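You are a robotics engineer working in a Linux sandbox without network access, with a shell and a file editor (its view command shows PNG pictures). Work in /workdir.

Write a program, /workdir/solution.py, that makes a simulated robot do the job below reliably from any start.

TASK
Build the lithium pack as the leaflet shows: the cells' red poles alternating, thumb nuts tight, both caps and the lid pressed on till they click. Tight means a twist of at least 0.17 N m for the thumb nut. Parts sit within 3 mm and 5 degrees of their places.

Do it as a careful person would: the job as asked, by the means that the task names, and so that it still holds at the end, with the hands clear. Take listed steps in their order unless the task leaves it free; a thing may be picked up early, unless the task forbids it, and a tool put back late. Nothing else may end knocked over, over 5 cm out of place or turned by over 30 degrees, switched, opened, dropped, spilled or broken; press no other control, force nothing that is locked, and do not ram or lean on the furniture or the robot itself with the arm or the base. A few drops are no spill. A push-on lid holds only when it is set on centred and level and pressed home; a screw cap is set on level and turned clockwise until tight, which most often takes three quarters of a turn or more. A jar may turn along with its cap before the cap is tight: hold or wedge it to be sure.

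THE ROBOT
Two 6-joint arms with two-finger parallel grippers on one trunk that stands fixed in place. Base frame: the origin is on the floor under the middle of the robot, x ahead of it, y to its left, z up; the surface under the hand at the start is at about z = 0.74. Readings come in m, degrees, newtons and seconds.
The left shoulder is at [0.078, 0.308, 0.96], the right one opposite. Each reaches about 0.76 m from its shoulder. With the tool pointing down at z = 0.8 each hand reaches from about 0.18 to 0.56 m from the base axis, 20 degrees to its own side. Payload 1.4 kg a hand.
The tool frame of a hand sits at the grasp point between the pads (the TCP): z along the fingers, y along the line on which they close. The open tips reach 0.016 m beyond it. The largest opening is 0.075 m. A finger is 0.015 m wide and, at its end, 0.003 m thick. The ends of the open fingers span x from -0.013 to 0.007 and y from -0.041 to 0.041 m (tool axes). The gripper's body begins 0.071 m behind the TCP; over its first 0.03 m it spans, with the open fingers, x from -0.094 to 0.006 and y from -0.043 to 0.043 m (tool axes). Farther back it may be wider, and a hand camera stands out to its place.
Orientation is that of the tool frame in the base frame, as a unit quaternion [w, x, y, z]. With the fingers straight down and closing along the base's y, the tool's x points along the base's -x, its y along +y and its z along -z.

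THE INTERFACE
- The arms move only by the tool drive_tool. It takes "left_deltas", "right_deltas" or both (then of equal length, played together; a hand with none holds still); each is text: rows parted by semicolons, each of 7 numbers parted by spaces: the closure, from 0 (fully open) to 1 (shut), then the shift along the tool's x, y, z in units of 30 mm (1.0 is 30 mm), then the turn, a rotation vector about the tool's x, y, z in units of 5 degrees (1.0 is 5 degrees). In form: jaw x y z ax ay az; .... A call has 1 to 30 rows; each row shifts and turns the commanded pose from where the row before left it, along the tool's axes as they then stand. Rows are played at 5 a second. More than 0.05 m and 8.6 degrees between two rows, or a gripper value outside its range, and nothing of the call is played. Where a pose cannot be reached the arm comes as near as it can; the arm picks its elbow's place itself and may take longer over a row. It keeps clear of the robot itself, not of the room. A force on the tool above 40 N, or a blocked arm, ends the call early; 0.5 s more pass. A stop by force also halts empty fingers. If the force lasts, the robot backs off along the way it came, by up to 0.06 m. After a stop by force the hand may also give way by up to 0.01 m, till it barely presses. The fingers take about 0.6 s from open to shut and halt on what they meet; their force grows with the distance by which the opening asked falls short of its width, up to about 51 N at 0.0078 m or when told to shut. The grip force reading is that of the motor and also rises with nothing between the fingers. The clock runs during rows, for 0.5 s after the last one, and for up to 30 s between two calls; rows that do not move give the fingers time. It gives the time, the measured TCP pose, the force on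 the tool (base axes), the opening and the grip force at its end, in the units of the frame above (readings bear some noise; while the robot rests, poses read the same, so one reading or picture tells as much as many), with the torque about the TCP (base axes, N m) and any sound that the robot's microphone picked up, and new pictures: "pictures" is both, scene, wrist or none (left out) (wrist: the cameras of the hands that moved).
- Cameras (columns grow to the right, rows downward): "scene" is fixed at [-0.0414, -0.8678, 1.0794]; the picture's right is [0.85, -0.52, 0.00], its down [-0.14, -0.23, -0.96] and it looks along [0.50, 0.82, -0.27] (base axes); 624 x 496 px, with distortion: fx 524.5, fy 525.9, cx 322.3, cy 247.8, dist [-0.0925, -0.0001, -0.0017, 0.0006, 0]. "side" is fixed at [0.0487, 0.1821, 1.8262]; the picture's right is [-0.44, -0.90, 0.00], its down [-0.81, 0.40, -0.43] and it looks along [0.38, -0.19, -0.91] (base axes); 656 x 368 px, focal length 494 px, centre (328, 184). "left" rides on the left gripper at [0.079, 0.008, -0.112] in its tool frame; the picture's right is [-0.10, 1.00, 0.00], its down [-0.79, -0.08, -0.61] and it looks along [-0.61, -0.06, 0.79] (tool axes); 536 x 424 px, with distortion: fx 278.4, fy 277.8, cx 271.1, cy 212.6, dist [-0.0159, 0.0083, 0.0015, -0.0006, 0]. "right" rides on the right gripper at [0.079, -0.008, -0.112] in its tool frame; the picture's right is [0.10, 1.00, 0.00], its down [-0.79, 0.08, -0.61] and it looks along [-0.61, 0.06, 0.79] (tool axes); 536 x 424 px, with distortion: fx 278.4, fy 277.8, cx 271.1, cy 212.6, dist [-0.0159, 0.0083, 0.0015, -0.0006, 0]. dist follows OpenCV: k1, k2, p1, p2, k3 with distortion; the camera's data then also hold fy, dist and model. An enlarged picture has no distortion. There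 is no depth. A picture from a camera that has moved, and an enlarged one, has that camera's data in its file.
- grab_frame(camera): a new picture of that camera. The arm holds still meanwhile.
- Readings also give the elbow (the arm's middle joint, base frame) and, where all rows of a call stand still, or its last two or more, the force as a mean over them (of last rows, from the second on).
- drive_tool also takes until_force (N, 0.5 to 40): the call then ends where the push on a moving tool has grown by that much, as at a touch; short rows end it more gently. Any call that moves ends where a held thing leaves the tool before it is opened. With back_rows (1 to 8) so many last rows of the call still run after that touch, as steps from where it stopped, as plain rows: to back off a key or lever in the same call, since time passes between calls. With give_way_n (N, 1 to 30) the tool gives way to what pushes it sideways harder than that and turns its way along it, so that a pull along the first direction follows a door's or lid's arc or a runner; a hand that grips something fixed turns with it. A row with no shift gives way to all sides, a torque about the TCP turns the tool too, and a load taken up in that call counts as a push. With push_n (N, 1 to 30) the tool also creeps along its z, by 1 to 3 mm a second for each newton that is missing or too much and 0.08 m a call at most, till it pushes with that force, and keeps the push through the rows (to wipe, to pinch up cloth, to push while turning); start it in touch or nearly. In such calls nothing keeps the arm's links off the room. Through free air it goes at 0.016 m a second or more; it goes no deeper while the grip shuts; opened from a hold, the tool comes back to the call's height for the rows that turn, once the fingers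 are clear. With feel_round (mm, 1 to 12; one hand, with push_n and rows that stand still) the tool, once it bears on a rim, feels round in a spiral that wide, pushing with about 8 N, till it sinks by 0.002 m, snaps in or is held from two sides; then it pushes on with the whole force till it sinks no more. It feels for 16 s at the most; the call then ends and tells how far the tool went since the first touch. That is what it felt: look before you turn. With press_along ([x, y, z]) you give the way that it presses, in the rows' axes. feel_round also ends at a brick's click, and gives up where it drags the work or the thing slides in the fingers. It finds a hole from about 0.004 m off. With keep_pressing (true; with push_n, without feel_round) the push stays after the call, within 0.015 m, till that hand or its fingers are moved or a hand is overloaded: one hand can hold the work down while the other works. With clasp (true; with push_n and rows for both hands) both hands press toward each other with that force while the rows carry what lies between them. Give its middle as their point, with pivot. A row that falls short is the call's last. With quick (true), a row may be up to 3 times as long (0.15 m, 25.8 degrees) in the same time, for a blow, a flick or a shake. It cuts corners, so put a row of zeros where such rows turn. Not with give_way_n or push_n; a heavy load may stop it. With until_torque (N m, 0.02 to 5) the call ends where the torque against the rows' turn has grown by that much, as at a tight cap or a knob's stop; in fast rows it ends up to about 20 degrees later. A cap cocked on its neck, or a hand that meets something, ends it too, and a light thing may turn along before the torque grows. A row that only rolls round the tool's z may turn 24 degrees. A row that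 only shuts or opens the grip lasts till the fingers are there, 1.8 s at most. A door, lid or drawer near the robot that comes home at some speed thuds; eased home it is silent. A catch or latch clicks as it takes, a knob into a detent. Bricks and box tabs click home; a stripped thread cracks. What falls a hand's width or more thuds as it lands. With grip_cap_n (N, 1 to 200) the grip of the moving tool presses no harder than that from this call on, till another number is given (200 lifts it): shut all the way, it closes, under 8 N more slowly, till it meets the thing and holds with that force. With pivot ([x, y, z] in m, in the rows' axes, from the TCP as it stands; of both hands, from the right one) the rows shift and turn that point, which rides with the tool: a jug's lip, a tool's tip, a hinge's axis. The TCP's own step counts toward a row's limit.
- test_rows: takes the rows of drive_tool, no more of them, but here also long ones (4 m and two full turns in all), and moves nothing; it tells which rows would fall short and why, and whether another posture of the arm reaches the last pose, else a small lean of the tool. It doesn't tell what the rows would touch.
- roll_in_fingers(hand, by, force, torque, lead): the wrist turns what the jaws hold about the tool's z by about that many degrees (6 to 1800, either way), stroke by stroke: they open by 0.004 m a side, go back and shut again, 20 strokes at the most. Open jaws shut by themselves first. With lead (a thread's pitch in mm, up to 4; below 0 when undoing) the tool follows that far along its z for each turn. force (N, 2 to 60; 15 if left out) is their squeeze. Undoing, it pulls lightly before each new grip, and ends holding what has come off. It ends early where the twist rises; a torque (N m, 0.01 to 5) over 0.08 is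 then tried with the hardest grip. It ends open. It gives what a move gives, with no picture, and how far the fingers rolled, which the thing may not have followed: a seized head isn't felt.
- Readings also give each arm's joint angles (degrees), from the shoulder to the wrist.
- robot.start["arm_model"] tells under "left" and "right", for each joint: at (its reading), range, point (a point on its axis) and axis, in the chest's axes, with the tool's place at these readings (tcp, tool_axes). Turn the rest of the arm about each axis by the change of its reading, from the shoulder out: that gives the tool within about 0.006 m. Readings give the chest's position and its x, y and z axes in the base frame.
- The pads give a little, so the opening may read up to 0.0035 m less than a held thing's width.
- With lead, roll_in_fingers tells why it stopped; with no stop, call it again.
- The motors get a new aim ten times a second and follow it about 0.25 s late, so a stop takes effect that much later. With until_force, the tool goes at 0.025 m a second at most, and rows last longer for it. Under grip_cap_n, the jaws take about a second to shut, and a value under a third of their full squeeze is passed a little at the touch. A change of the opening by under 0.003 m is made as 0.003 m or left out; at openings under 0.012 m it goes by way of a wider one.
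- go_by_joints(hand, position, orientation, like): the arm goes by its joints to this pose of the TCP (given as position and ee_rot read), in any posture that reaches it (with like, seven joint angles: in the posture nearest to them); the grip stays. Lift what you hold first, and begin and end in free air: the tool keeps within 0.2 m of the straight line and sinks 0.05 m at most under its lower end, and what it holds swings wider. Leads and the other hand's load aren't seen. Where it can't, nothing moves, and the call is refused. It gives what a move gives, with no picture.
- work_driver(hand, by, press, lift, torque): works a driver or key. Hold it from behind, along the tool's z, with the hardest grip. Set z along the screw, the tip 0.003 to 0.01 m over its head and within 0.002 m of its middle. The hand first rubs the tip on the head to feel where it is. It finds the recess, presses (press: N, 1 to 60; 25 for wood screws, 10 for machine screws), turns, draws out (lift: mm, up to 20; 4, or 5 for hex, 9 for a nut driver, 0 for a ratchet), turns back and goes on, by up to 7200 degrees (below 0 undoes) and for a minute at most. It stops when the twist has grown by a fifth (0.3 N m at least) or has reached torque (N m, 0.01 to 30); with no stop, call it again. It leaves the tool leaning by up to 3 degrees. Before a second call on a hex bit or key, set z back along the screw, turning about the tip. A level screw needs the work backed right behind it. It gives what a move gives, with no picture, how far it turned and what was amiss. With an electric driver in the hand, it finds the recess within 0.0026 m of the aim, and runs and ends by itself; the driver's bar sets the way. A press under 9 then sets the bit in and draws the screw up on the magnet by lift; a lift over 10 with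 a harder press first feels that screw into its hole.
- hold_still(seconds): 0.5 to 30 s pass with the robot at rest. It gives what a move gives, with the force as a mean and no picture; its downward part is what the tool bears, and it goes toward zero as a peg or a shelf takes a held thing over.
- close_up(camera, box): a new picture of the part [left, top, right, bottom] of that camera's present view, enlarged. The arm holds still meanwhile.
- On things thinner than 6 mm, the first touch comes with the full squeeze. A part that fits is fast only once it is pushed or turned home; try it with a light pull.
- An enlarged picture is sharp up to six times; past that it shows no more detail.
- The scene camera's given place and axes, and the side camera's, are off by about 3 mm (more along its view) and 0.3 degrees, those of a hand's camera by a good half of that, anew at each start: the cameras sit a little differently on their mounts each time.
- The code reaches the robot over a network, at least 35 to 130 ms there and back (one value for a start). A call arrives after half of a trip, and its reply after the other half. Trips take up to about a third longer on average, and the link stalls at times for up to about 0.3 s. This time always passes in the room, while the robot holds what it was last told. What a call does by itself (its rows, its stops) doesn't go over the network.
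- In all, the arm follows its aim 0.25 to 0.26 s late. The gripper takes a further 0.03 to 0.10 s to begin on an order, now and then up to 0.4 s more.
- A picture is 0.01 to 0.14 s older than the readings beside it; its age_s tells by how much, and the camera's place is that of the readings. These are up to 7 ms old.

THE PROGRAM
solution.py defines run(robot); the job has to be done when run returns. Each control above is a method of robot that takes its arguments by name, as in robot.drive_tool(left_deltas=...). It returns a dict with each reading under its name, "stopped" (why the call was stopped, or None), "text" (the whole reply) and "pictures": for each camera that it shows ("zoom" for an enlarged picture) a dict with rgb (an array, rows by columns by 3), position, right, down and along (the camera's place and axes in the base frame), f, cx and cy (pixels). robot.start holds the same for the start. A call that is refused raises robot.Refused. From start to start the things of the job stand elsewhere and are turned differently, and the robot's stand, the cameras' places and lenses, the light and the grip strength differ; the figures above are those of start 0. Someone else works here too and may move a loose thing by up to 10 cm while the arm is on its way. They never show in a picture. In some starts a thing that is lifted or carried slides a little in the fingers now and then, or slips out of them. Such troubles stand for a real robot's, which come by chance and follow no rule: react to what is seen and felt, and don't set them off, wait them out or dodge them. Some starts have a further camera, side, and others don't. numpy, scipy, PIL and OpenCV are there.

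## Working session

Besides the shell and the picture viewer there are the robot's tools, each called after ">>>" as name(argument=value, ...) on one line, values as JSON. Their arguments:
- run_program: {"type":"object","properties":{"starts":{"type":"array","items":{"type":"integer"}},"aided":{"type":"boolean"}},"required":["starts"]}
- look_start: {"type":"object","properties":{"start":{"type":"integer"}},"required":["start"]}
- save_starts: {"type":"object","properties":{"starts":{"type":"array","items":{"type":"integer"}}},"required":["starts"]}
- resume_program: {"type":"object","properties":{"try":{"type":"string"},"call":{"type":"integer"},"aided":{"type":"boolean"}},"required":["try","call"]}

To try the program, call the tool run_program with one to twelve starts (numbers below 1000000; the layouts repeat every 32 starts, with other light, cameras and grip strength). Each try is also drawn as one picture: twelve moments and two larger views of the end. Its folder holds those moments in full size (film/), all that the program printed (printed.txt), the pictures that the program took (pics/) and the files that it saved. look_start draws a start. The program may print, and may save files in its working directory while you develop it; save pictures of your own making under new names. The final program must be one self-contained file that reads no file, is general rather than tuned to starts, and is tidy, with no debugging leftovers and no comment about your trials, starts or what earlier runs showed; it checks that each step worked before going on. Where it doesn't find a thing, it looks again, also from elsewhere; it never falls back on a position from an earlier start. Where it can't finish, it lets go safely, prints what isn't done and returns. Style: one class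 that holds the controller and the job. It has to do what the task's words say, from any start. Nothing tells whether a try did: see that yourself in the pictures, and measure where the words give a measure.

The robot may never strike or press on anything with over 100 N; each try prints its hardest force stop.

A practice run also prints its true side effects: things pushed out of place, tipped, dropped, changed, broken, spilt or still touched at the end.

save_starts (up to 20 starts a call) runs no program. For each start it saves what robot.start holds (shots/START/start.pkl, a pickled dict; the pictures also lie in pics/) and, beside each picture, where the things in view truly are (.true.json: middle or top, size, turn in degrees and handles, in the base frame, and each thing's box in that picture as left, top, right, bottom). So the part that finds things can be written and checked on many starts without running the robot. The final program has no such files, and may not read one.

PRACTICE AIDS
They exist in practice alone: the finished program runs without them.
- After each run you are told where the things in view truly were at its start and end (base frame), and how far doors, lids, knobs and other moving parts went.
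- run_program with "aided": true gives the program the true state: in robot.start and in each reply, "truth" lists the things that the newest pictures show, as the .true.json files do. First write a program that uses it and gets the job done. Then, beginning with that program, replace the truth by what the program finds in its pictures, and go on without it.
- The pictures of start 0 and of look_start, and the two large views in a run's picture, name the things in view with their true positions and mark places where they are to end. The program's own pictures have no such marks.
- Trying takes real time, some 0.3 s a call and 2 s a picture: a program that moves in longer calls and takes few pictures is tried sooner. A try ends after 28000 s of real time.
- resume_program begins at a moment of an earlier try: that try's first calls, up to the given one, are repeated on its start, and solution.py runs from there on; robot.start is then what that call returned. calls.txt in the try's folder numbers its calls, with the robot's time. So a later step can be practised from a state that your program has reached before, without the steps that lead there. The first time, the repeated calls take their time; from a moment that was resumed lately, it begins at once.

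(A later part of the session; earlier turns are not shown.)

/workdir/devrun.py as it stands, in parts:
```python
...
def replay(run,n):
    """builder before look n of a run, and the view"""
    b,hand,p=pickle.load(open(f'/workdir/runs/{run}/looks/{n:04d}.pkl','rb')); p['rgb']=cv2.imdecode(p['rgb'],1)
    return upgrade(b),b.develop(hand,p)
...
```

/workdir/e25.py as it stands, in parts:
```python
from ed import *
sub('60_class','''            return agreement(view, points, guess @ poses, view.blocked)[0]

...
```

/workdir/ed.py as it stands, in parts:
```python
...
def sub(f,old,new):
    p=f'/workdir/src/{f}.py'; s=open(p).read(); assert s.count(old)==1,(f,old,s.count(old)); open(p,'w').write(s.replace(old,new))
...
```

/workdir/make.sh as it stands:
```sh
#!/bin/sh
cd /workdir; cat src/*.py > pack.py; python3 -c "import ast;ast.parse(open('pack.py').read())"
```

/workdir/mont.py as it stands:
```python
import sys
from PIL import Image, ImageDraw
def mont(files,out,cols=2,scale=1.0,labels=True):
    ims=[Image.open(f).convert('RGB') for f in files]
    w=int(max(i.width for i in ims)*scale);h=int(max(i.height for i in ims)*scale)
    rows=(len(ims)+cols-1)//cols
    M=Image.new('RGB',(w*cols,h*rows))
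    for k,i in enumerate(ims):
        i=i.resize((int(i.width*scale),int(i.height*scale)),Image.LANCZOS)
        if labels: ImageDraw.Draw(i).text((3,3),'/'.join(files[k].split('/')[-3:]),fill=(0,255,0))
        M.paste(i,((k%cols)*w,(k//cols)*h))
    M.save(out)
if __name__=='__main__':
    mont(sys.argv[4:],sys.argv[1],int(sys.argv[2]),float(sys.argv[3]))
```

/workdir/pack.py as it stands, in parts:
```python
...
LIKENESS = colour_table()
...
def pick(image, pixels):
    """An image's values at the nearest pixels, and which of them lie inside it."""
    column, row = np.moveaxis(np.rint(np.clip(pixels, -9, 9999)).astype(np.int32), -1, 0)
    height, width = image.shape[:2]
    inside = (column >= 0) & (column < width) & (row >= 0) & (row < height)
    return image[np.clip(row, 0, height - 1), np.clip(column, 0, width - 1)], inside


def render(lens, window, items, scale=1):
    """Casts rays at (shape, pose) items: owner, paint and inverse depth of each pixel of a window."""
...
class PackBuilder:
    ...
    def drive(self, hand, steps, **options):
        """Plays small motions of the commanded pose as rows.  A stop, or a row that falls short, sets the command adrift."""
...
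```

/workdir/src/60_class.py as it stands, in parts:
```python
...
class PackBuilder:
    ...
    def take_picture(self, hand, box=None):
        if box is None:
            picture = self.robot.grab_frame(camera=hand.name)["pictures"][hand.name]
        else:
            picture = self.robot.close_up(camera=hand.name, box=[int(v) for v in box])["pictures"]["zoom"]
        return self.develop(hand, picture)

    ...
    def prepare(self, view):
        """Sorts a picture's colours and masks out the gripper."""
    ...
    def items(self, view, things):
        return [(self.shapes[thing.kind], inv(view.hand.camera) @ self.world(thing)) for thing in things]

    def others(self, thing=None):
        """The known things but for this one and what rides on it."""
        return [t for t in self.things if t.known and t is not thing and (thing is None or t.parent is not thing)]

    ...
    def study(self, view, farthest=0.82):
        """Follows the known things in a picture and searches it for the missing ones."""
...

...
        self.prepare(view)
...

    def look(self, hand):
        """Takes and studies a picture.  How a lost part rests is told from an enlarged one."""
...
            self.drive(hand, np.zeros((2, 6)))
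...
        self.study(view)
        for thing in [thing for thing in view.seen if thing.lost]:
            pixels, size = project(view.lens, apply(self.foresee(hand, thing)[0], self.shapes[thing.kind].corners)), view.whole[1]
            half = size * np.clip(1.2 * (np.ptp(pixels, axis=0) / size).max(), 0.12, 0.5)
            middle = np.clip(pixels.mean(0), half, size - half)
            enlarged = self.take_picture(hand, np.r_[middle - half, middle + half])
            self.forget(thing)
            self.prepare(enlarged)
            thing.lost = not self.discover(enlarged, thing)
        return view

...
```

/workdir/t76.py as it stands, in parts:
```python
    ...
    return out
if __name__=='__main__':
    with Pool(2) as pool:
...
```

```bash
cd /workdir; cat ed.py; cat > e26.py <<'EOF'
from ed import *
sub('60_class','''    def look(self, hand):
        """Takes and studies a picture.  How a lost part rests is told from an enlarged one."""
        view = self.study(self.take_picture(hand))
''','''    def shaken(self, view):
        """Whether a picture as a whole is off its place, as when the camera is not yet at rest."""
        self.prepare(view)
        scene = render(view.lens, view.whole, self.items(view, [t for t in self.others() if t.parent not in self.hands]), 0.25)
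        rows, columns = np.nonzero(scene.owner >= 0)
        shifts = np.array(list(product(range(-24, 25, 6), repeat=2)))
        shade, inside = pick(np.where(view.blocked, -1, view.shades), 4 * np.c_[columns, rows] + shifts[:, None])
        inside &= shade >= 0
        merits = (LIKENESS[shade, scene.paint[rows, columns]] * inside).sum(1) / (inside.sum(1) + 100)
        return merits.max() > merits[len(shifts) // 2] + 0.08

    def look(self, hand):
        """Takes and studies a picture.  How a lost part rests is told from an enlarged one."""
        view = self.take_picture(hand)
        if self.shaken(view):
            self.drive(hand, np.zeros((2, 6)))
            view = self.take_picture(hand)
        self.study(view)
''')
EOF
python3 e26.py; ./make.sh; cat > t77.py <<'EOF'
from off import *
import devrun,time
from devrun import replay
from multiprocessing import Pool
def one(run):
    out=[];n_all=0;t=0
    for f in sorted(os.listdir(f'runs/{run}/looks'))[13:]:
        b,v=replay(run,int(f[:4]))
        if v.lens[0]>400: continue
        t0=time.process_time(); s=b.shaken(v); t+=time.process_time()-t0; n_all+=1
        if s: out.append(f[:4])
    return f'{run} {len(out)}/{n_all} cpu {t/n_all:.3f} '+' '.join(out)
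if __name__=='__main__':
    with Pool(2) as pool:
        for r in pool.imap(one,sys.argv[1:]): print(r,flush=True)
EOF
time python3 t77.py $(ls runs | grep -E '^(028|035)_')
```

```text
"""tiny edit helper: sub(file, old, new); cut(file, first, last_exclusive, new)"""
def sub(f,old,new):
    p=f'/workdir/src/{f}.py'; s=open(p).read(); assert s.count(old)==1,(f,old,s.count(old)); open(p,'w').write(s.replace(old,new))
def cut(f,a,b,new):
    p=f'/workdir/src/{f}.py'; s=open(p).read(); assert s.count(a)==1,(f,a,s.count(a)); i=s.index(a); j=s.index(b,i+1) if b else len(s)
    open(p,'w').write(s[:i]+new+s[j:])
028_start10 0/256 cpu 0.016 
028_start11 0/233 cpu 0.013 
028_start12 0/209 cpu 0.017 
028_start13 4/237 cpu 0.017 0708 0957 0958 0987
028_start14 0/247 cpu 0.017 
028_start15 1/251 cpu 0.016 0234
028_start8 1/257 cpu 0.017 0305
028_start9 0/370 cpu 0.014 
035_start16 0/221 cpu 0.017 
035_start17 0/243 cpu 0.017 
035_start18 0/476 cpu 0.022 
035_start19 0/250 cpu 0.017 
035_start20 0/228 cpu 0.017 
035_start21 0/244 cpu 0.016 
035_start22 10/350 cpu 0.016 0288 0388 1158 1164 1170 1176 1179 1188 1192 1310
035_start23 0/226 cpu 0.016 
real	1m10.332s
user	1m47.592s
sys	0m5.466s
```

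```bash
cd /workdir; rm -rf src_v5; cp -r src src_v5; cp dev_solution.py solution.py; cat solution.py; df -h /workdir | tail -1; du -sh runs; free -m
```

```text
import sys; sys.path.insert(0,'/workdir')
import devrun
def run(robot):
    b=devrun.start(robot); devrun.guarded(b,b.build)
/dev/vda        252G   15G   67G  18% /
13G	runs
               total        used        free      shared  buff/cache   available
Mem:            3984         387        1209          13        2661        3596
Swap:              0           0           0
```

>>> run_program(starts=[24,25,26,27,28,29,30,31])

```text
start 24: the program ran to its end; ended at 1663 s after 1092 calls; force stops 0; side effects: none; picture: runs/036_start24/film.png
truly, at the start (base frame, m): cell case middle [0.476, 0.045, 0.774], turned 88.0 degrees; lithium cell middle [0.421, 0.445, 0.798], turned 65.0 degrees; lithium cell middle [0.605, 0.09, 0.798], turned 108.0 degrees; lithium cell middle [0.362, 0.17, 0.798], turned 7.0 degrees; lithium cell middle [0.366, 0.274, 0.798], turned -75.0 degrees; air spacer middle [0.588, 0.367, 0.779], turned -117.0 degrees; air spacer middle [0.563, 0.318, 0.779], turned -117.0 degrees; air spacer middle [0.538, 0.269, 0.779], turned -117.0 degrees; bus bar middle [0.34, -0.137, 0.747], turned -170.0 degrees; bus bar middle [0.441, -0.44, 0.747], turned -179.0 degrees; bus bar middle [0.528, -0.554, 0.747], turned -37.0 degrees; thumb nut middle [0.59, -0.088, 0.752], turned 6.0 degrees; thumb nut middle [0.382, 0.097, 0.752], turned 0.0 degrees; thumb nut middle [0.493, -0.36, 0.752], turned 127.0 degrees; thumb nut middle [0.428, -0.225, 0.752], turned 5.0 degrees; thumb nut middle [0.418, -0.089, 0.752], turned -154.0 degrees
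truly, at the end (base frame, m): cell case middle [0.378, -0.045, 0.774], turned 88.0 degrees; lithium cell middle [0.378, -0.02, 0.803], turned 88.0 degrees; lithium cell middle [0.381, 0.029, 0.803], turned -92.0 degrees; lithium cell middle [0.375, -0.12, 0.803], turned 88.0 degrees; lithium cell middle [0.377, -0.071, 0.803], turned -92.0 degrees; air spacer middle [0.379, 0.005, 0.776], turned -92.0 degrees; air spacer middle [0.376, -0.096, 0.776], turned -92.0 degrees; air spacer middle [0.377, -0.045, 0.776], turned -92.0 degrees; bus bar middle [0.352, -0.095, 0.857], turned 88.0 degrees; bus bar middle [0.403, -0.046, 0.857], turned 88.0 degrees; bus bar middle [0.355, 0.006, 0.857], turned 87.0 degrees; thumb nut middle [0.356, 0.03, 0.864], turned -32.0 degrees; thumb nut middle [0.354, -0.019, 0.864], turned -50.0 degrees; thumb nut middle [0.352, -0.069, 0.864], turned -96.0 degrees; thumb nut middle [0.35, -0.119, 0.864], turned 139.0 degrees; thumb nut middle [0.404, -0.021, 0.864], turned -22.0 degrees

start 25: the program ran to its end; ended at 1764 s after 1119 calls; force stops 0; side effects: none; picture: runs/036_start25/film.png
truly, at the start (base frame, m): cell case middle [0.566, -0.066, 0.774], turned 166.0 degrees; lithium cell middle [0.715, 0.398, 0.798], turned -154.0 degrees; lithium cell middle [0.556, 0.085, 0.798], turned -169.0 degrees; lithium cell middle [0.414, 0.503, 0.798], turned 32.0 degrees; lithium cell middle [0.58, 0.424, 0.798], turned 30.0 degrees; air spacer middle [0.465, 0.296, 0.779], turned -95.0 degrees; air spacer middle [0.46, 0.242, 0.779], turned -95.0 degrees; air spacer middle [0.455, 0.187, 0.779], turned -95.0 degrees; bus bar middle [0.438, -0.195, 0.747], turned 42.0 degrees; bus bar middle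 [0.371, -0.127, 0.747], turned -10.0 degrees; bus bar middle [0.503, -0.277, 0.747], turned -8.0 degrees; thumb nut middle [0.66, -0.238, 0.752], turned -76.0 degrees; thumb nut middle [0.443, 0.1, 0.752], turned 0.0 degrees; thumb nut middle [0.345, 0.045, 0.752], turned 47.0 degrees; thumb nut middle [0.572, -0.478, 0.752], turned 163.0 degrees; thumb nut middle [0.531, -0.226, 0.752], turned 58.0 degrees
truly, at the end (base frame, m): cell case middle [0.387, -0.093, 0.774], turned 106.0 degrees; lithium cell middle [0.366, -0.021, 0.803], turned -75.0 degrees; lithium cell middle [0.394, -0.118, 0.803], turned -74.0 degrees; lithium cell middle [0.408, -0.166, 0.803], turned 106.0 degrees; lithium cell middle [0.38, -0.07, 0.803], turned 106.0 degrees; air spacer middle [0.373, -0.046, 0.776], turned -74.0 degrees; air spacer middle [0.386, -0.094, 0.776], turned 106.0 degrees; air spacer middle [0.4, -0.141, 0.776], turned -74.0 degrees; bus bar middle [0.411, -0.088, 0.857], turned 107.0 degrees; bus bar middle [0.349, -0.053, 0.857], turned 105.0 degrees; bus bar middle [0.377, -0.148, 0.857], turned 106.0 degrees; thumb nut middle [0.342, -0.028, 0.864], turned -25.0 degrees; thumb nut middle [0.356, -0.076, 0.864], turned -54.0 degrees; thumb nut middle [0.369, -0.124, 0.864], turned 72.0 degrees; thumb nut middle [0.404, -0.062, 0.864], turned -173.0 degrees; thumb nut middle [0.418, -0.111, 0.864], turned -165.0 degrees

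start 26: the program ran to its end; ended at 1643 s after 1073 calls; force stops 0; side effects: none; picture: runs/036_start26/film.png
truly, at the start (base frame, m): cell case middle [0.497, -0.081, 0.774], turned -155.0 degrees; lithium cell middle [0.413, 0.145, 0.798], turned -8.0 degrees; lithium cell middle [0.398, 0.294, 0.798], turned 38.0 degrees; lithium cell middle [0.378, 0.512, 0.798], turned 21.0 degrees; lithium cell middle [0.414, 0.395, 0.798], turned 117.0 degrees; air spacer middle [0.554, 0.278, 0.779], turned -92.0 degrees; air spacer middle [0.552, 0.223, 0.779], turned -92.0 degrees; air spacer middle [0.549, 0.168, 0.779], turned -92.0 degrees; bus bar middle [0.281, -0.118, 0.747], turned -65.0 degrees; bus bar middle [0.387, -0.355, 0.747], turned 72.0 degrees; bus bar middle [0.283, 0.009, 0.747], turned 99.0 degrees; thumb nut middle [0.358, 0.176, 0.752], turned -33.0 degrees; thumb nut middle [0.283, 0.076, 0.752], turned -111.0 degrees; thumb nut middle [0.471, 0.086, 0.752], turned 55.0 degrees; thumb nut middle [0.537, 0.103, 0.752], turned -38.0 degrees; thumb nut middle [0.333, 0.027, 0.752], turned -134.0 degrees
truly, at the end (base frame, m): cell case middle [0.347, -0.021, 0.774], turned -111.0 degrees; lithium cell middle [0.374, 0.048, 0.803], turned -111.0 degrees; lithium cell middle [0.319, -0.091, 0.803], turned 68.0 degrees; lithium cell middle [0.338, -0.044, 0.803], turned -112.0 degrees; lithium cell middle [0.356, 0.002, 0.803], turned 69.0 degrees; air spacer middle [0.365, 0.025, 0.776], turned -112.0 degrees; air spacer middle [0.346, -0.021, 0.776], turned -112.0 degrees; air spacer middle [0.328, -0.068, 0.776], turned -112.0 degrees; bus bar middle [0.324, -0.012, 0.857], turned -111.0 degrees; bus bar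 middle [0.352, -0.077, 0.857], turned 68.0 degrees; bus bar middle [0.389, 0.016, 0.857], turned 69.0 degrees; thumb nut middle [0.332, 0.011, 0.864], turned -167.0 degrees; thumb nut middle [0.397, 0.039, 0.864], turned -94.0 degrees; thumb nut middle [0.314, -0.035, 0.864], turned -4.0 degrees; thumb nut middle [0.342, -0.1, 0.864], turned 13.0 degrees; thumb nut middle [0.361, -0.054, 0.864], turned -55.0 degrees

start 27: the program ran to its end; ended at 1693 s after 1116 calls; force stops 0; side effects: none; picture: runs/036_start27/film.png
truly, at the start (base frame, m): cell case middle [0.466, 0.048, 0.774], turned -174.0 degrees; lithium cell middle [0.271, 0.082, 0.798], turned -68.0 degrees; lithium cell middle [0.324, 0.246, 0.798], turned 107.0 degrees; lithium cell middle [0.432, 0.434, 0.798], turned -144.0 degrees; lithium cell middle [0.276, 0.477, 0.798], turned -62.0 degrees; air spacer middle [0.495, 0.322, 0.779], turned -76.0 degrees; air spacer middle [0.508, 0.268, 0.779], turned -76.0 degrees; air spacer middle [0.521, 0.215, 0.779], turned -76.0 degrees; bus bar middle [0.557, -0.131, 0.747], turned -59.0 degrees; bus bar middle [0.327, -0.502, 0.747], turned 93.0 degrees; bus bar middle [0.477, -0.449, 0.747], turned -21.0 degrees; thumb nut middle [0.35, -0.41, 0.752], turned 29.0 degrees; thumb nut middle [0.471, -0.067, 0.752], turned 50.0 degrees; thumb nut middle [0.257, -0.288, 0.752], turned 20.0 degrees; thumb nut middle [0.428, -0.102, 0.752], turned -94.0 degrees; thumb nut middle [0.271, -0.346, 0.752], turned -135.0 degrees
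truly, at the end (base frame, m): cell case middle [0.334, 0.031, 0.774], turned 155.0 degrees; lithium cell middle [0.265, 0.062, 0.803], turned -25.0 degrees; lithium cell middle [0.402, -0.001, 0.803], turned 156.0 degrees; lithium cell middle [0.356, 0.02, 0.803], turned -25.0 degrees; lithium cell middle [0.311, 0.041, 0.803], turned 155.0 degrees; air spacer middle [0.379, 0.01, 0.776], turned 155.0 degrees; air spacer middle [0.334, 0.031, 0.776], turned 155.0 degrees; air spacer middle [0.288, 0.052, 0.776], turned 155.0 degrees; bus bar middle [0.278, 0.029, 0.857], turned -24.0 degrees; bus bar middle [0.369, -0.014, 0.857], turned 156.0 degrees; bus bar middle [0.344, 0.054, 0.857], turned -25.0 degrees; thumb nut middle [0.3, 0.018, 0.864], turned 76.0 degrees; thumb nut middle [0.321, 0.064, 0.864], turned 94.0 degrees; thumb nut middle [0.255, 0.039, 0.864], turned 65.0 degrees; thumb nut middle [0.367, 0.043, 0.864], turned 88.0 degrees; thumb nut middle [0.391, -0.023, 0.864], turned -101.0 degrees

start 28: the program ran to its end; ended at 1845 s after 1131 calls; force stops 0; side effects: none; picture: runs/036_start28/film.png
truly, at the start (base frame, m): cell case middle [0.419, 0.043, 0.774], turned -176.0 degrees; lithium cell middle [0.332, 0.175, 0.798], turned 75.0 degrees; lithium cell middle [0.248, 0.292, 0.798], turned -105.0 degrees; lithium cell middle [0.317, 0.548, 0.798], turned 77.0 degrees; lithium cell middle [0.284, 0.413, 0.798], turned -110.0 degrees; air spacer middle [0.468, 0.357, 0.779], turned -87.0 degrees; air spacer middle [0.471, 0.303, 0.779], turned -87.0 degrees; air spacer middle [0.473, 0.248, 0.779], turned -87.0 degrees; bus bar middle [0.2, 0.022, 0.747], turned -56.0 degrees; bus bar middle [0.458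, -0.062, 0.747], turned -31.0 degrees; bus bar middle [0.245, -0.527, 0.747], turned 155.0 degrees; thumb nut middle [0.285, 0.009, 0.752], turned 157.0 degrees; thumb nut middle [0.454, -0.402, 0.752], turned 137.0 degrees; thumb nut middle [0.504, -0.263, 0.752], turned 116.0 degrees; thumb nut middle [0.215, -0.175, 0.752], turned 25.0 degrees; thumb nut middle [0.303, -0.309, 0.752], turned 37.0 degrees
truly, at the end (base frame, m): cell case middle [0.3, 0.041, 0.774], turned -177.0 degrees; lithium cell middle [0.225, 0.037, 0.803], turned 3.0 degrees; lithium cell middle [0.274, 0.039, 0.803], turned -177.0 degrees; lithium cell middle [0.325, 0.042, 0.803], turned 3.0 degrees; lithium cell middle [0.375, 0.045, 0.803], turned -177.0 degrees; air spacer middle [0.25, 0.038, 0.776], turned -177.0 degrees; air spacer middle [0.3, 0.041, 0.776], turned -177.0 degrees; air spacer middle [0.35, 0.043, 0.776], turned -177.0 degrees; bus bar middle [0.252, 0.012, 0.857], turned 3.0 degrees; bus bar middle [0.351, 0.019, 0.857], turned 4.0 degrees; bus bar middle [0.298, 0.065, 0.857], turned 3.0 degrees; thumb nut middle [0.276, 0.015, 0.864], turned 110.0 degrees; thumb nut middle [0.274, 0.065, 0.864], turned 173.0 degrees; thumb nut middle [0.226, 0.012, 0.864], turned 62.0 degrees; thumb nut middle [0.376, 0.02, 0.864], turned 64.0 degrees; thumb nut middle [0.324, 0.067, 0.864], turned -120.0 degrees

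start 29: the program ran to its end; ended at 684 s after 429 calls; force stops 0; side effects: none; picture: runs/036_start29/film.png
truly, at the start (base frame, m): cell case middle [0.576, 0.052, 0.774], turned -105.0 degrees; lithium cell middle [0.723, -0.089, 0.798], turned -176.0 degrees; lithium cell middle [0.479, 0.29, 0.798], turned 21.0 degrees; lithium cell middle [0.506, 0.395, 0.798], turned 28.0 degrees; lithium cell middle [0.393, 0.227, 0.798], turned -144.0 degrees; air spacer middle [0.702, 0.347, 0.779], turned -85.0 degrees; air spacer middle [0.706, 0.292, 0.779], turned -85.0 degrees; air spacer middle [0.711, 0.237, 0.779], turned -85.0 degrees; bus bar middle [0.416, -0.054, 0.747], turned -110.0 degrees; bus bar middle [0.514, -0.438, 0.747], turned 160.0 degrees; bus bar middle [0.481, -0.157, 0.747], turned -141.0 degrees; thumb nut middle [0.466, -0.247, 0.752], turned 37.0 degrees; thumb nut middle [0.395, 0.126, 0.752], turned 134.0 degrees; thumb nut middle [0.525, -0.254, 0.752], turned 5.0 degrees; thumb nut middle [0.541, -0.35, 0.752], turned 174.0 degrees; thumb nut middle [0.605, -0.145, 0.752], turned -57.0 degrees
truly, at the end (base frame, m): cell case middle [0.414, 0.174, 0.774], turned -90.0 degrees; lithium cell middle [0.723, -0.089, 0.798], turned -176.0 degrees; lithium cell middle [0.414, 0.198, 0.803], turned 90.0 degrees; lithium cell middle [0.413, 0.248, 0.803], turned -90.0 degrees; lithium cell middle [0.414, 0.149, 0.803], turned -90.0 degrees; air spacer middle [0.414, 0.174, 0.776], turned 90.0 degrees; air spacer middle [0.413, 0.124, 0.776], turned 90.0 degrees; air spacer middle [0.414, 0.224, 0.776], turned 90.0 degrees; bus bar middle [0.416, -0.054, 0.747], turned -110.0 degrees; bus bar middle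 [0.514, -0.438, 0.747], turned 160.0 degrees; bus bar middle [0.481, -0.157, 0.747], turned -141.0 degrees; thumb nut middle [0.466, -0.247, 0.752], turned 37.0 degrees; thumb nut middle [0.369, -0.111, 0.752], turned 46.0 degrees; thumb nut middle [0.525, -0.254, 0.752], turned 5.0 degrees; thumb nut middle [0.541, -0.35, 0.752], turned 174.0 degrees; thumb nut middle [0.605, -0.145, 0.752], turned -57.0 degrees
Stopped, as a part is missing or out of reach. Not done: cell at (75, 0), bar at (-50, 25), bar at (0, -25), bar at (50, 25), nut at (-75, 25), nut at (-25, 25), nut at (-25, -25), nut at (25, -25), nut at (25, 25), nut at (75, 25), red cap at (-75, -25), black cap at (75, -25), lid at (0, 0)

start 30: the program ran to its end; ended at 1787 s after 1343 calls; force stops 0; side effects: none; picture: runs/036_start30/film.png
truly, at the start (base frame, m): cell case middle [0.534, -0.104, 0.774], turned -87.0 degrees; lithium cell middle [0.361, -0.025, 0.798], turned 140.0 degrees; lithium cell middle [0.352, 0.126, 0.798], turned 163.0 degrees; lithium cell middle [0.623, 0.362, 0.798], turned -149.0 degrees; lithium cell middle [0.398, 0.286, 0.798], turned 19.0 degrees; air spacer middle [0.536, 0.194, 0.779], turned -95.0 degrees; air spacer middle [0.532, 0.14, 0.779], turned -95.0 degrees; air spacer middle [0.527, 0.085, 0.779], turned -95.0 degrees; bus bar middle [0.438, -0.491, 0.747], turned -131.0 degrees; bus bar middle [0.404, -0.176, 0.747], turned -137.0 degrees; bus bar middle [0.465, -0.589, 0.747], turned 86.0 degrees; thumb nut middle [0.437, 0.036, 0.752], turned -57.0 degrees; thumb nut middle [0.363, -0.415, 0.752], turned -144.0 degrees; thumb nut middle [0.65, -0.022, 0.752], turned 65.0 degrees; thumb nut middle [0.436, -0.348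, 0.752], turned 17.0 degrees; thumb nut middle [0.539, -0.254, 0.752], turned -110.0 degrees
truly, at the end (base frame, m): cell case middle [0.385, -0.105, 0.774], turned -88.0 degrees; lithium cell middle [0.386, -0.131, 0.803], turned -87.0 degrees; lithium cell middle [0.382, -0.031, 0.803], turned -88.0 degrees; lithium cell middle [0.388, -0.18, 0.803], turned 93.0 degrees; lithium cell middle [0.384, -0.081, 0.803], turned 92.0 degrees; air spacer middle [0.383, -0.056, 0.776], turned -88.0 degrees; air spacer middle [0.387, -0.156, 0.776], turned -88.0 degrees; air spacer middle [0.385, -0.105, 0.776], turned -88.0 degrees; bus bar middle [0.407, -0.055, 0.857], turned -87.0 degrees; bus bar middle [0.36, -0.107, 0.857], turned 92.0 degrees; bus bar middle [0.411, -0.154, 0.857], turned 93.0 degrees; thumb nut middle [0.359, -0.082, 0.864], turned -158.0 degrees; thumb nut middle [0.409, -0.079, 0.864], turned 0.0 degrees; thumb nut middle [0.413, -0.179, 0.864], turned -122.0 degrees; thumb nut middle [0.407, -0.029, 0.864], turned 159.0 degrees; thumb nut middle [0.361, -0.131, 0.864], turned -133.0 degrees
Stopped, as the right hand does not line up with the lid. Not done: lid at (0, 0)

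start 31: the program ran to its end; ended at 1784 s after 1233 calls; force stops 1, the hardest at 40 N; side effects: none; picture: runs/036_start31/film.png
truly, at the start (base frame, m): cell case middle [0.528, 0.002, 0.774], turned 174.0 degrees; lithium cell middle [0.498, 0.533, 0.798], turned 139.0 degrees; lithium cell middle [0.402, 0.28, 0.798], turned 82.0 degrees; lithium cell middle [0.368, 0.37, 0.798], turned -152.0 degrees; lithium cell middle [0.476, 0.378, 0.798], turned -164.0 degrees; air spacer middle [0.563, 0.274, 0.779], turned -74.0 degrees; air spacer middle [0.577, 0.221, 0.779], turned -74.0 degrees; air spacer middle [0.592, 0.168, 0.779], turned -74.0 degrees; bus bar middle [0.366, -0.355, 0.747], turned 126.0 degrees; bus bar middle [0.464, -0.113, 0.747], turned 5.0 degrees; bus bar middle [0.425, -0.467, 0.747], turned -134.0 degrees; thumb nut middle [0.407, -0.292, 0.752], turned 175.0 degrees; thumb nut middle [0.569, -0.197, 0.752], turned 108.0 degrees; thumb nut middle [0.459, 0.165, 0.752], turned 115.0 degrees; thumb nut middle [0.577, -0.135, 0.752], turned -113.0 degrees; thumb nut middle [0.5, -0.497, 0.752], turned 44.0 degrees
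truly, at the end (base frame, m): cell case middle [0.379, 0.06, 0.774], turned 99.0 degrees; lithium cell middle [0.368, 0.134, 0.803], turned -81.0 degrees; lithium cell middle [0.383, 0.036, 0.803], turned -81.0 degrees; lithium cell middle [0.375, 0.085, 0.803], turned 99.0 degrees; lithium cell middle [0.391, -0.014, 0.803], turned 98.0 degrees; air spacer middle [0.387, 0.011, 0.776], turned -81.0 degrees; air spacer middle [0.379, 0.061, 0.776], turned -81.0 degrees; air spacer middle [0.372, 0.11, 0.776], turned -81.0 degrees; bus bar middle [0.346, 0.105, 0.857], turned 98.0 degrees; bus bar middle [0.403, 0.064, 0.857], turned -81.0 degrees; bus bar middle [0.362, 0.008, 0.857], turned -81.0 degrees; thumb nut middle [0.343, 0.131, 0.864], turned 10.0 degrees; thumb nut middle [0.408, 0.039, 0.864], turned -42.0 degrees; thumb nut middle [0.358, 0.032, 0.864], turned -4.0 degrees; thumb nut middle [0.4, 0.089, 0.864], turned -98.0 degrees; thumb nut middle [0.366, -0.018, 0.864], turned -168.0 degrees
```

```bash
cd /workdir
python3 ev.py 036_start{24..31} | cut -c1-220
```

```text
== 036_start24
72 [take r nut 14 t0] the nut is not where it should be
446 [insert r bar 12 t20] bar [ 0.2 -1.2 8.6] tilt 0.7 RIM
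== 036_start25
331 [take l cell 5 t60] slide [3.8, -0.2, 6.2, 1.2, 0.7, -2.0]
925 [take r nut 18 t0] slide [-0.3, -0.1, -2.3, 0.0, 0.2, -0.0]
1046 [insert r black cap 20 t0] black cap [-1. 0.3 9.3] tilt 0.7 RIM
== 036_start26
387 [insert r bar 12 t10] bar [-2.2 0.9 8.9] tilt 0.6 RIM
581 [insert l nut 13 t0] nut [0.3 1.8 7. ] tilt 0.6 RIM
877 [insert r nut 18 t0] nut [ 0.9 -0.4 6.8] tilt 0.3 RIM
882 [insert r nut 18 t0] nut [-2.8 1.5 7. ] tilt 0.3 RIM
903 [insert r nut 18 t0] nut [-0.7 -0.8 7.1] tilt 0.4 RIM
== 036_start27
370 [take l bar 10 t45] slide [4.3, 0.0, 2.9, 0.0, 0.0, 0.0]
371 [take l bar 10 t45] the bar is not where it should be
537 [take l nut 13 t0] slide [-0.9, 0.1, -3.3, -0.0, -0.5, 0.0]
== 036_start28
148 [take l case 0 t0] None ["left hand out of reach, approached as far as the arm can: row 15 (row 15: the arm would meet the robot'
150 [take l case 0 t0] None ["left hand out of reach, approached as far as the arm can: row 1 (row 1: the arm would meet the robot's  + + + +
290 [take l cell 2 t0] stopped in row 5 (left hand): the held thing left the tool []
290 [take l cell 2 t0] stopped in row 5 (left hand): the held thing left the tool; the commanded pose is now the measured one
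596 [insert r nut 18 t0] nut [-2.1 -2.2 7.7] tilt 0.7 RIM
614 [insert r nut 18 t0] nut [0.8 0.6 7.1] tilt 0.9 RIM
1094 [insert r black cap 20 t0] black cap [-1.1 -2.1 9.7] tilt 0.9 RIM
== 036_start29
134 [set_down l spacer 9 t45] slide [0.1, -0.5, 6.7, -0.4, 2.7, -0.0]
210 [set_down l spacer 7 t45] slide [-0.2, -0.3, 6.9, -0.5, 1.3, -0.0]
259 [set_down l spacer 8 t45] slide [-0.3, -0.3, 7.7, -0.6, 1.7, -0.1]
358 [insert l cell 3 t10] slide [2.2, 0.3, 5.1, 0.1, -1.8, -0.2]
== 036_start30
42 [set_down l cell 4 t0] slide [-0.6, 0.2, 5.2, 0.1, -1.0, -0.1]
54 [take r bar 10 t0] things have moved round the bar
68 [set_down r bar 10 t0] slide [0.7, 0.1, 7.4, 0.2, -1.5, -0.2]
934 [set_down r lid 6 t60] stopped in row 19 (right hand): the held thing left the tool []
934 [set_down r lid 6 t60] stopped in row 19 (right hand): the held thing left the tool; the commanded pose is now the measured one
975 [take r lid 6 t20] the right hand does not line up with the lid
1009 [take r lid 6 t10] the right hand does not line up with the lid + +
1074 [take r lid 6 t30] things have moved round the lid
1104 [take r lid 6 t10] the right hand does not line up with the lid + + + +
1272 [take r lid 6 t30] the right hand does not line up with the lid
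1308 [take r lid 6 t10] the right hand does not line up with the lid
1342 [take r lid 6 t30] the right hand does not line up with the lid
== 036_start31
59 [take l spacer 7 t10] slide [1.0, 0.1, 2.6, -0.1, 0.3, 0.1]
81 [take l spacer 8 t20] slide [1.3, 0.1, 2.4, -0.1, 0.3, 0.2]
500 [insert l nut 13 t0] nut [-0.5 -1.5 7.5] tilt 0.5 RIM
854 [insert l nut 18 t0] nut [-0.9 -1.7 6.9] tilt 0.8 RIM
969 [insert l nut 14 t0] nut [-1.7 -0.9 7. ] tilt 0.6 RIM
988 [insert l nut 14 t0] nut [-1. -1.1 6.9] tilt 0.5 RIM
1156 [take r lid 6 t52] stopped in row 1 (right hand): the force on the tool passed its limit at 40 N (the readings are from after the
1156 [take r lid 6 t52] stopped in row 1 (right hand): the force on the tool passed its limit at 40 N (the readings are from after the stop); the commanded pose is now the measured one
1161 [take r lid 6 t40] the lid is not where it should be
```

```bash
cd /workdir; for k in 24 25 26 27 28 30 31; do echo == $k; grep -E "snap|click" runs/036_start$k/log.txt | cut -c1-150; grep INSPECT runs/036_start$k/log.txt | tail -3 | cut -c1-150; done; python3 mont.py tmp/a.png 2 0.5 runs/036_start{29,30}/film.png; ls runs/036_start30/film
```

```text
== 24
 988 1542.9        ! drive_tool {} None ['heard: snap']
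1030 1590.1        ! drive_tool {} None ['heard: snap']
1087 1652.7        ! drive_tool {} None ['heard: snap']
 992 1546.6      INSPECT red cap at (-75, -25) [-0.6  1.3  1.9  0. ] True True
1034 1593.8      INSPECT black cap at (75, -25) [ 0.3 -0.2  1.3  0. ] True True
1091 1656.8      INSPECT lid at (0, 0) [-0.2 -1.  -0.2  0.3] True True
== 25
1010 1630.3        ! drive_tool {} None ['heard: snap']
1067 1688.0        ! drive_tool {} None ['heard: snap']
1114 1754.3        ! drive_tool {} None ['heard: snap']
1014 1633.8      INSPECT red cap at (-75, -25) [ 0.7 -0.1 -0.4  0.1] True True
1071 1691.5      INSPECT black cap at (75, -25) [0.5 0.1 0.1 0. ] True True
1118 1759.0      INSPECT lid at (0, 0) [-0.3 -0.1  0.4  0.3] True True
== 26
 994 1548.1        ! drive_tool {} None ['heard: snap']
1030 1586.5        ! drive_tool {} None ['heard: snap']
1068 1632.1        ! drive_tool {} None ['heard: snap']
 998 1551.9      INSPECT red cap at (-75, -25) [-0.4 -0.2  1.5  0. ] True True
1034 1590.1      INSPECT black cap at (75, -25) [ 0.1 -0.   0.3  0. ] True True
1072 1636.7      INSPECT lid at (0, 0) [-0.6 -0.6 -0.8  0.4] True True
== 27
1010 1560.6      ! drive_tool {} None ['heard: snap']
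1050 1608.0        ! drive_tool {} None ['heard: snap']
1111 1682.3        ! drive_tool {} None ['heard: snap']
1016 1566.6      INSPECT red cap at (-75, -25) [-0.4 -0.2  1.4  0. ] True True
1054 1611.4      INSPECT black cap at (75, -25) [-0.6 -0.6  0.7  0. ] True True
1115 1687.7      INSPECT lid at (0, 0) [-0.8 -0.1 -0.5  0.3] True True
== 28
1058 1747.3        ! drive_tool {} None ['heard: snap']
1100 1796.0        ! drive_tool {} None ['heard: snap']
1126 1834.1        ! drive_tool {} None ['heard: snap']
1062 1751.8      INSPECT red cap at (-75, -25) [ 0.3  0.6 -0.3  0. ] True True
1104 1799.4      INSPECT black cap at (75, -25) [-0.6 -0.4  0.2  0. ] True True
1130 1838.7      INSPECT lid at (0, 0) [-0.1  0.5 -0.2  0.3] True True
== 30
 891 1434.6        ! drive_tool {} None ['heard: snap']
 915 1460.1        ! drive_tool {} None ['heard: snap']
 870 1410.4      INSPECT nut at (75, 25) [ 0.2 -0.4 -0.   0.3] True True
 895 1438.1      INSPECT red cap at (-75, -25) [-0.7  0.5  0.3  0. ] True True
 919 1463.4      INSPECT black cap at (75, -25) [-0.4 -0.4  0.5  0. ] True True
== 31
1085 1621.9        ! drive_tool {} None ['heard: snap']
1121 1658.7        ! drive_tool {} None ['heard: snap']
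1228 1772.5        ! drive_tool {} None ['heard: snap']
1089 1626.0      INSPECT red cap at (-75, -25) [ 0.3  0.2 -0.   0.1] True True
1125 1662.8      INSPECT black cap at (75, -25) [0.3 0.3 0.8 0.1] True True
1232 1777.4      INSPECT lid at (0, 0) [ 0.5  0.9 -0.5  0.5] True True
00_0s.png
01_65s.png
02_109s.png
03_192s.png
04_273s.png
05_434s.png
06_600s.png
07_876s.png
08_1028s.png
09_1271s.png
10_1484s.png
11_1787s.png
```

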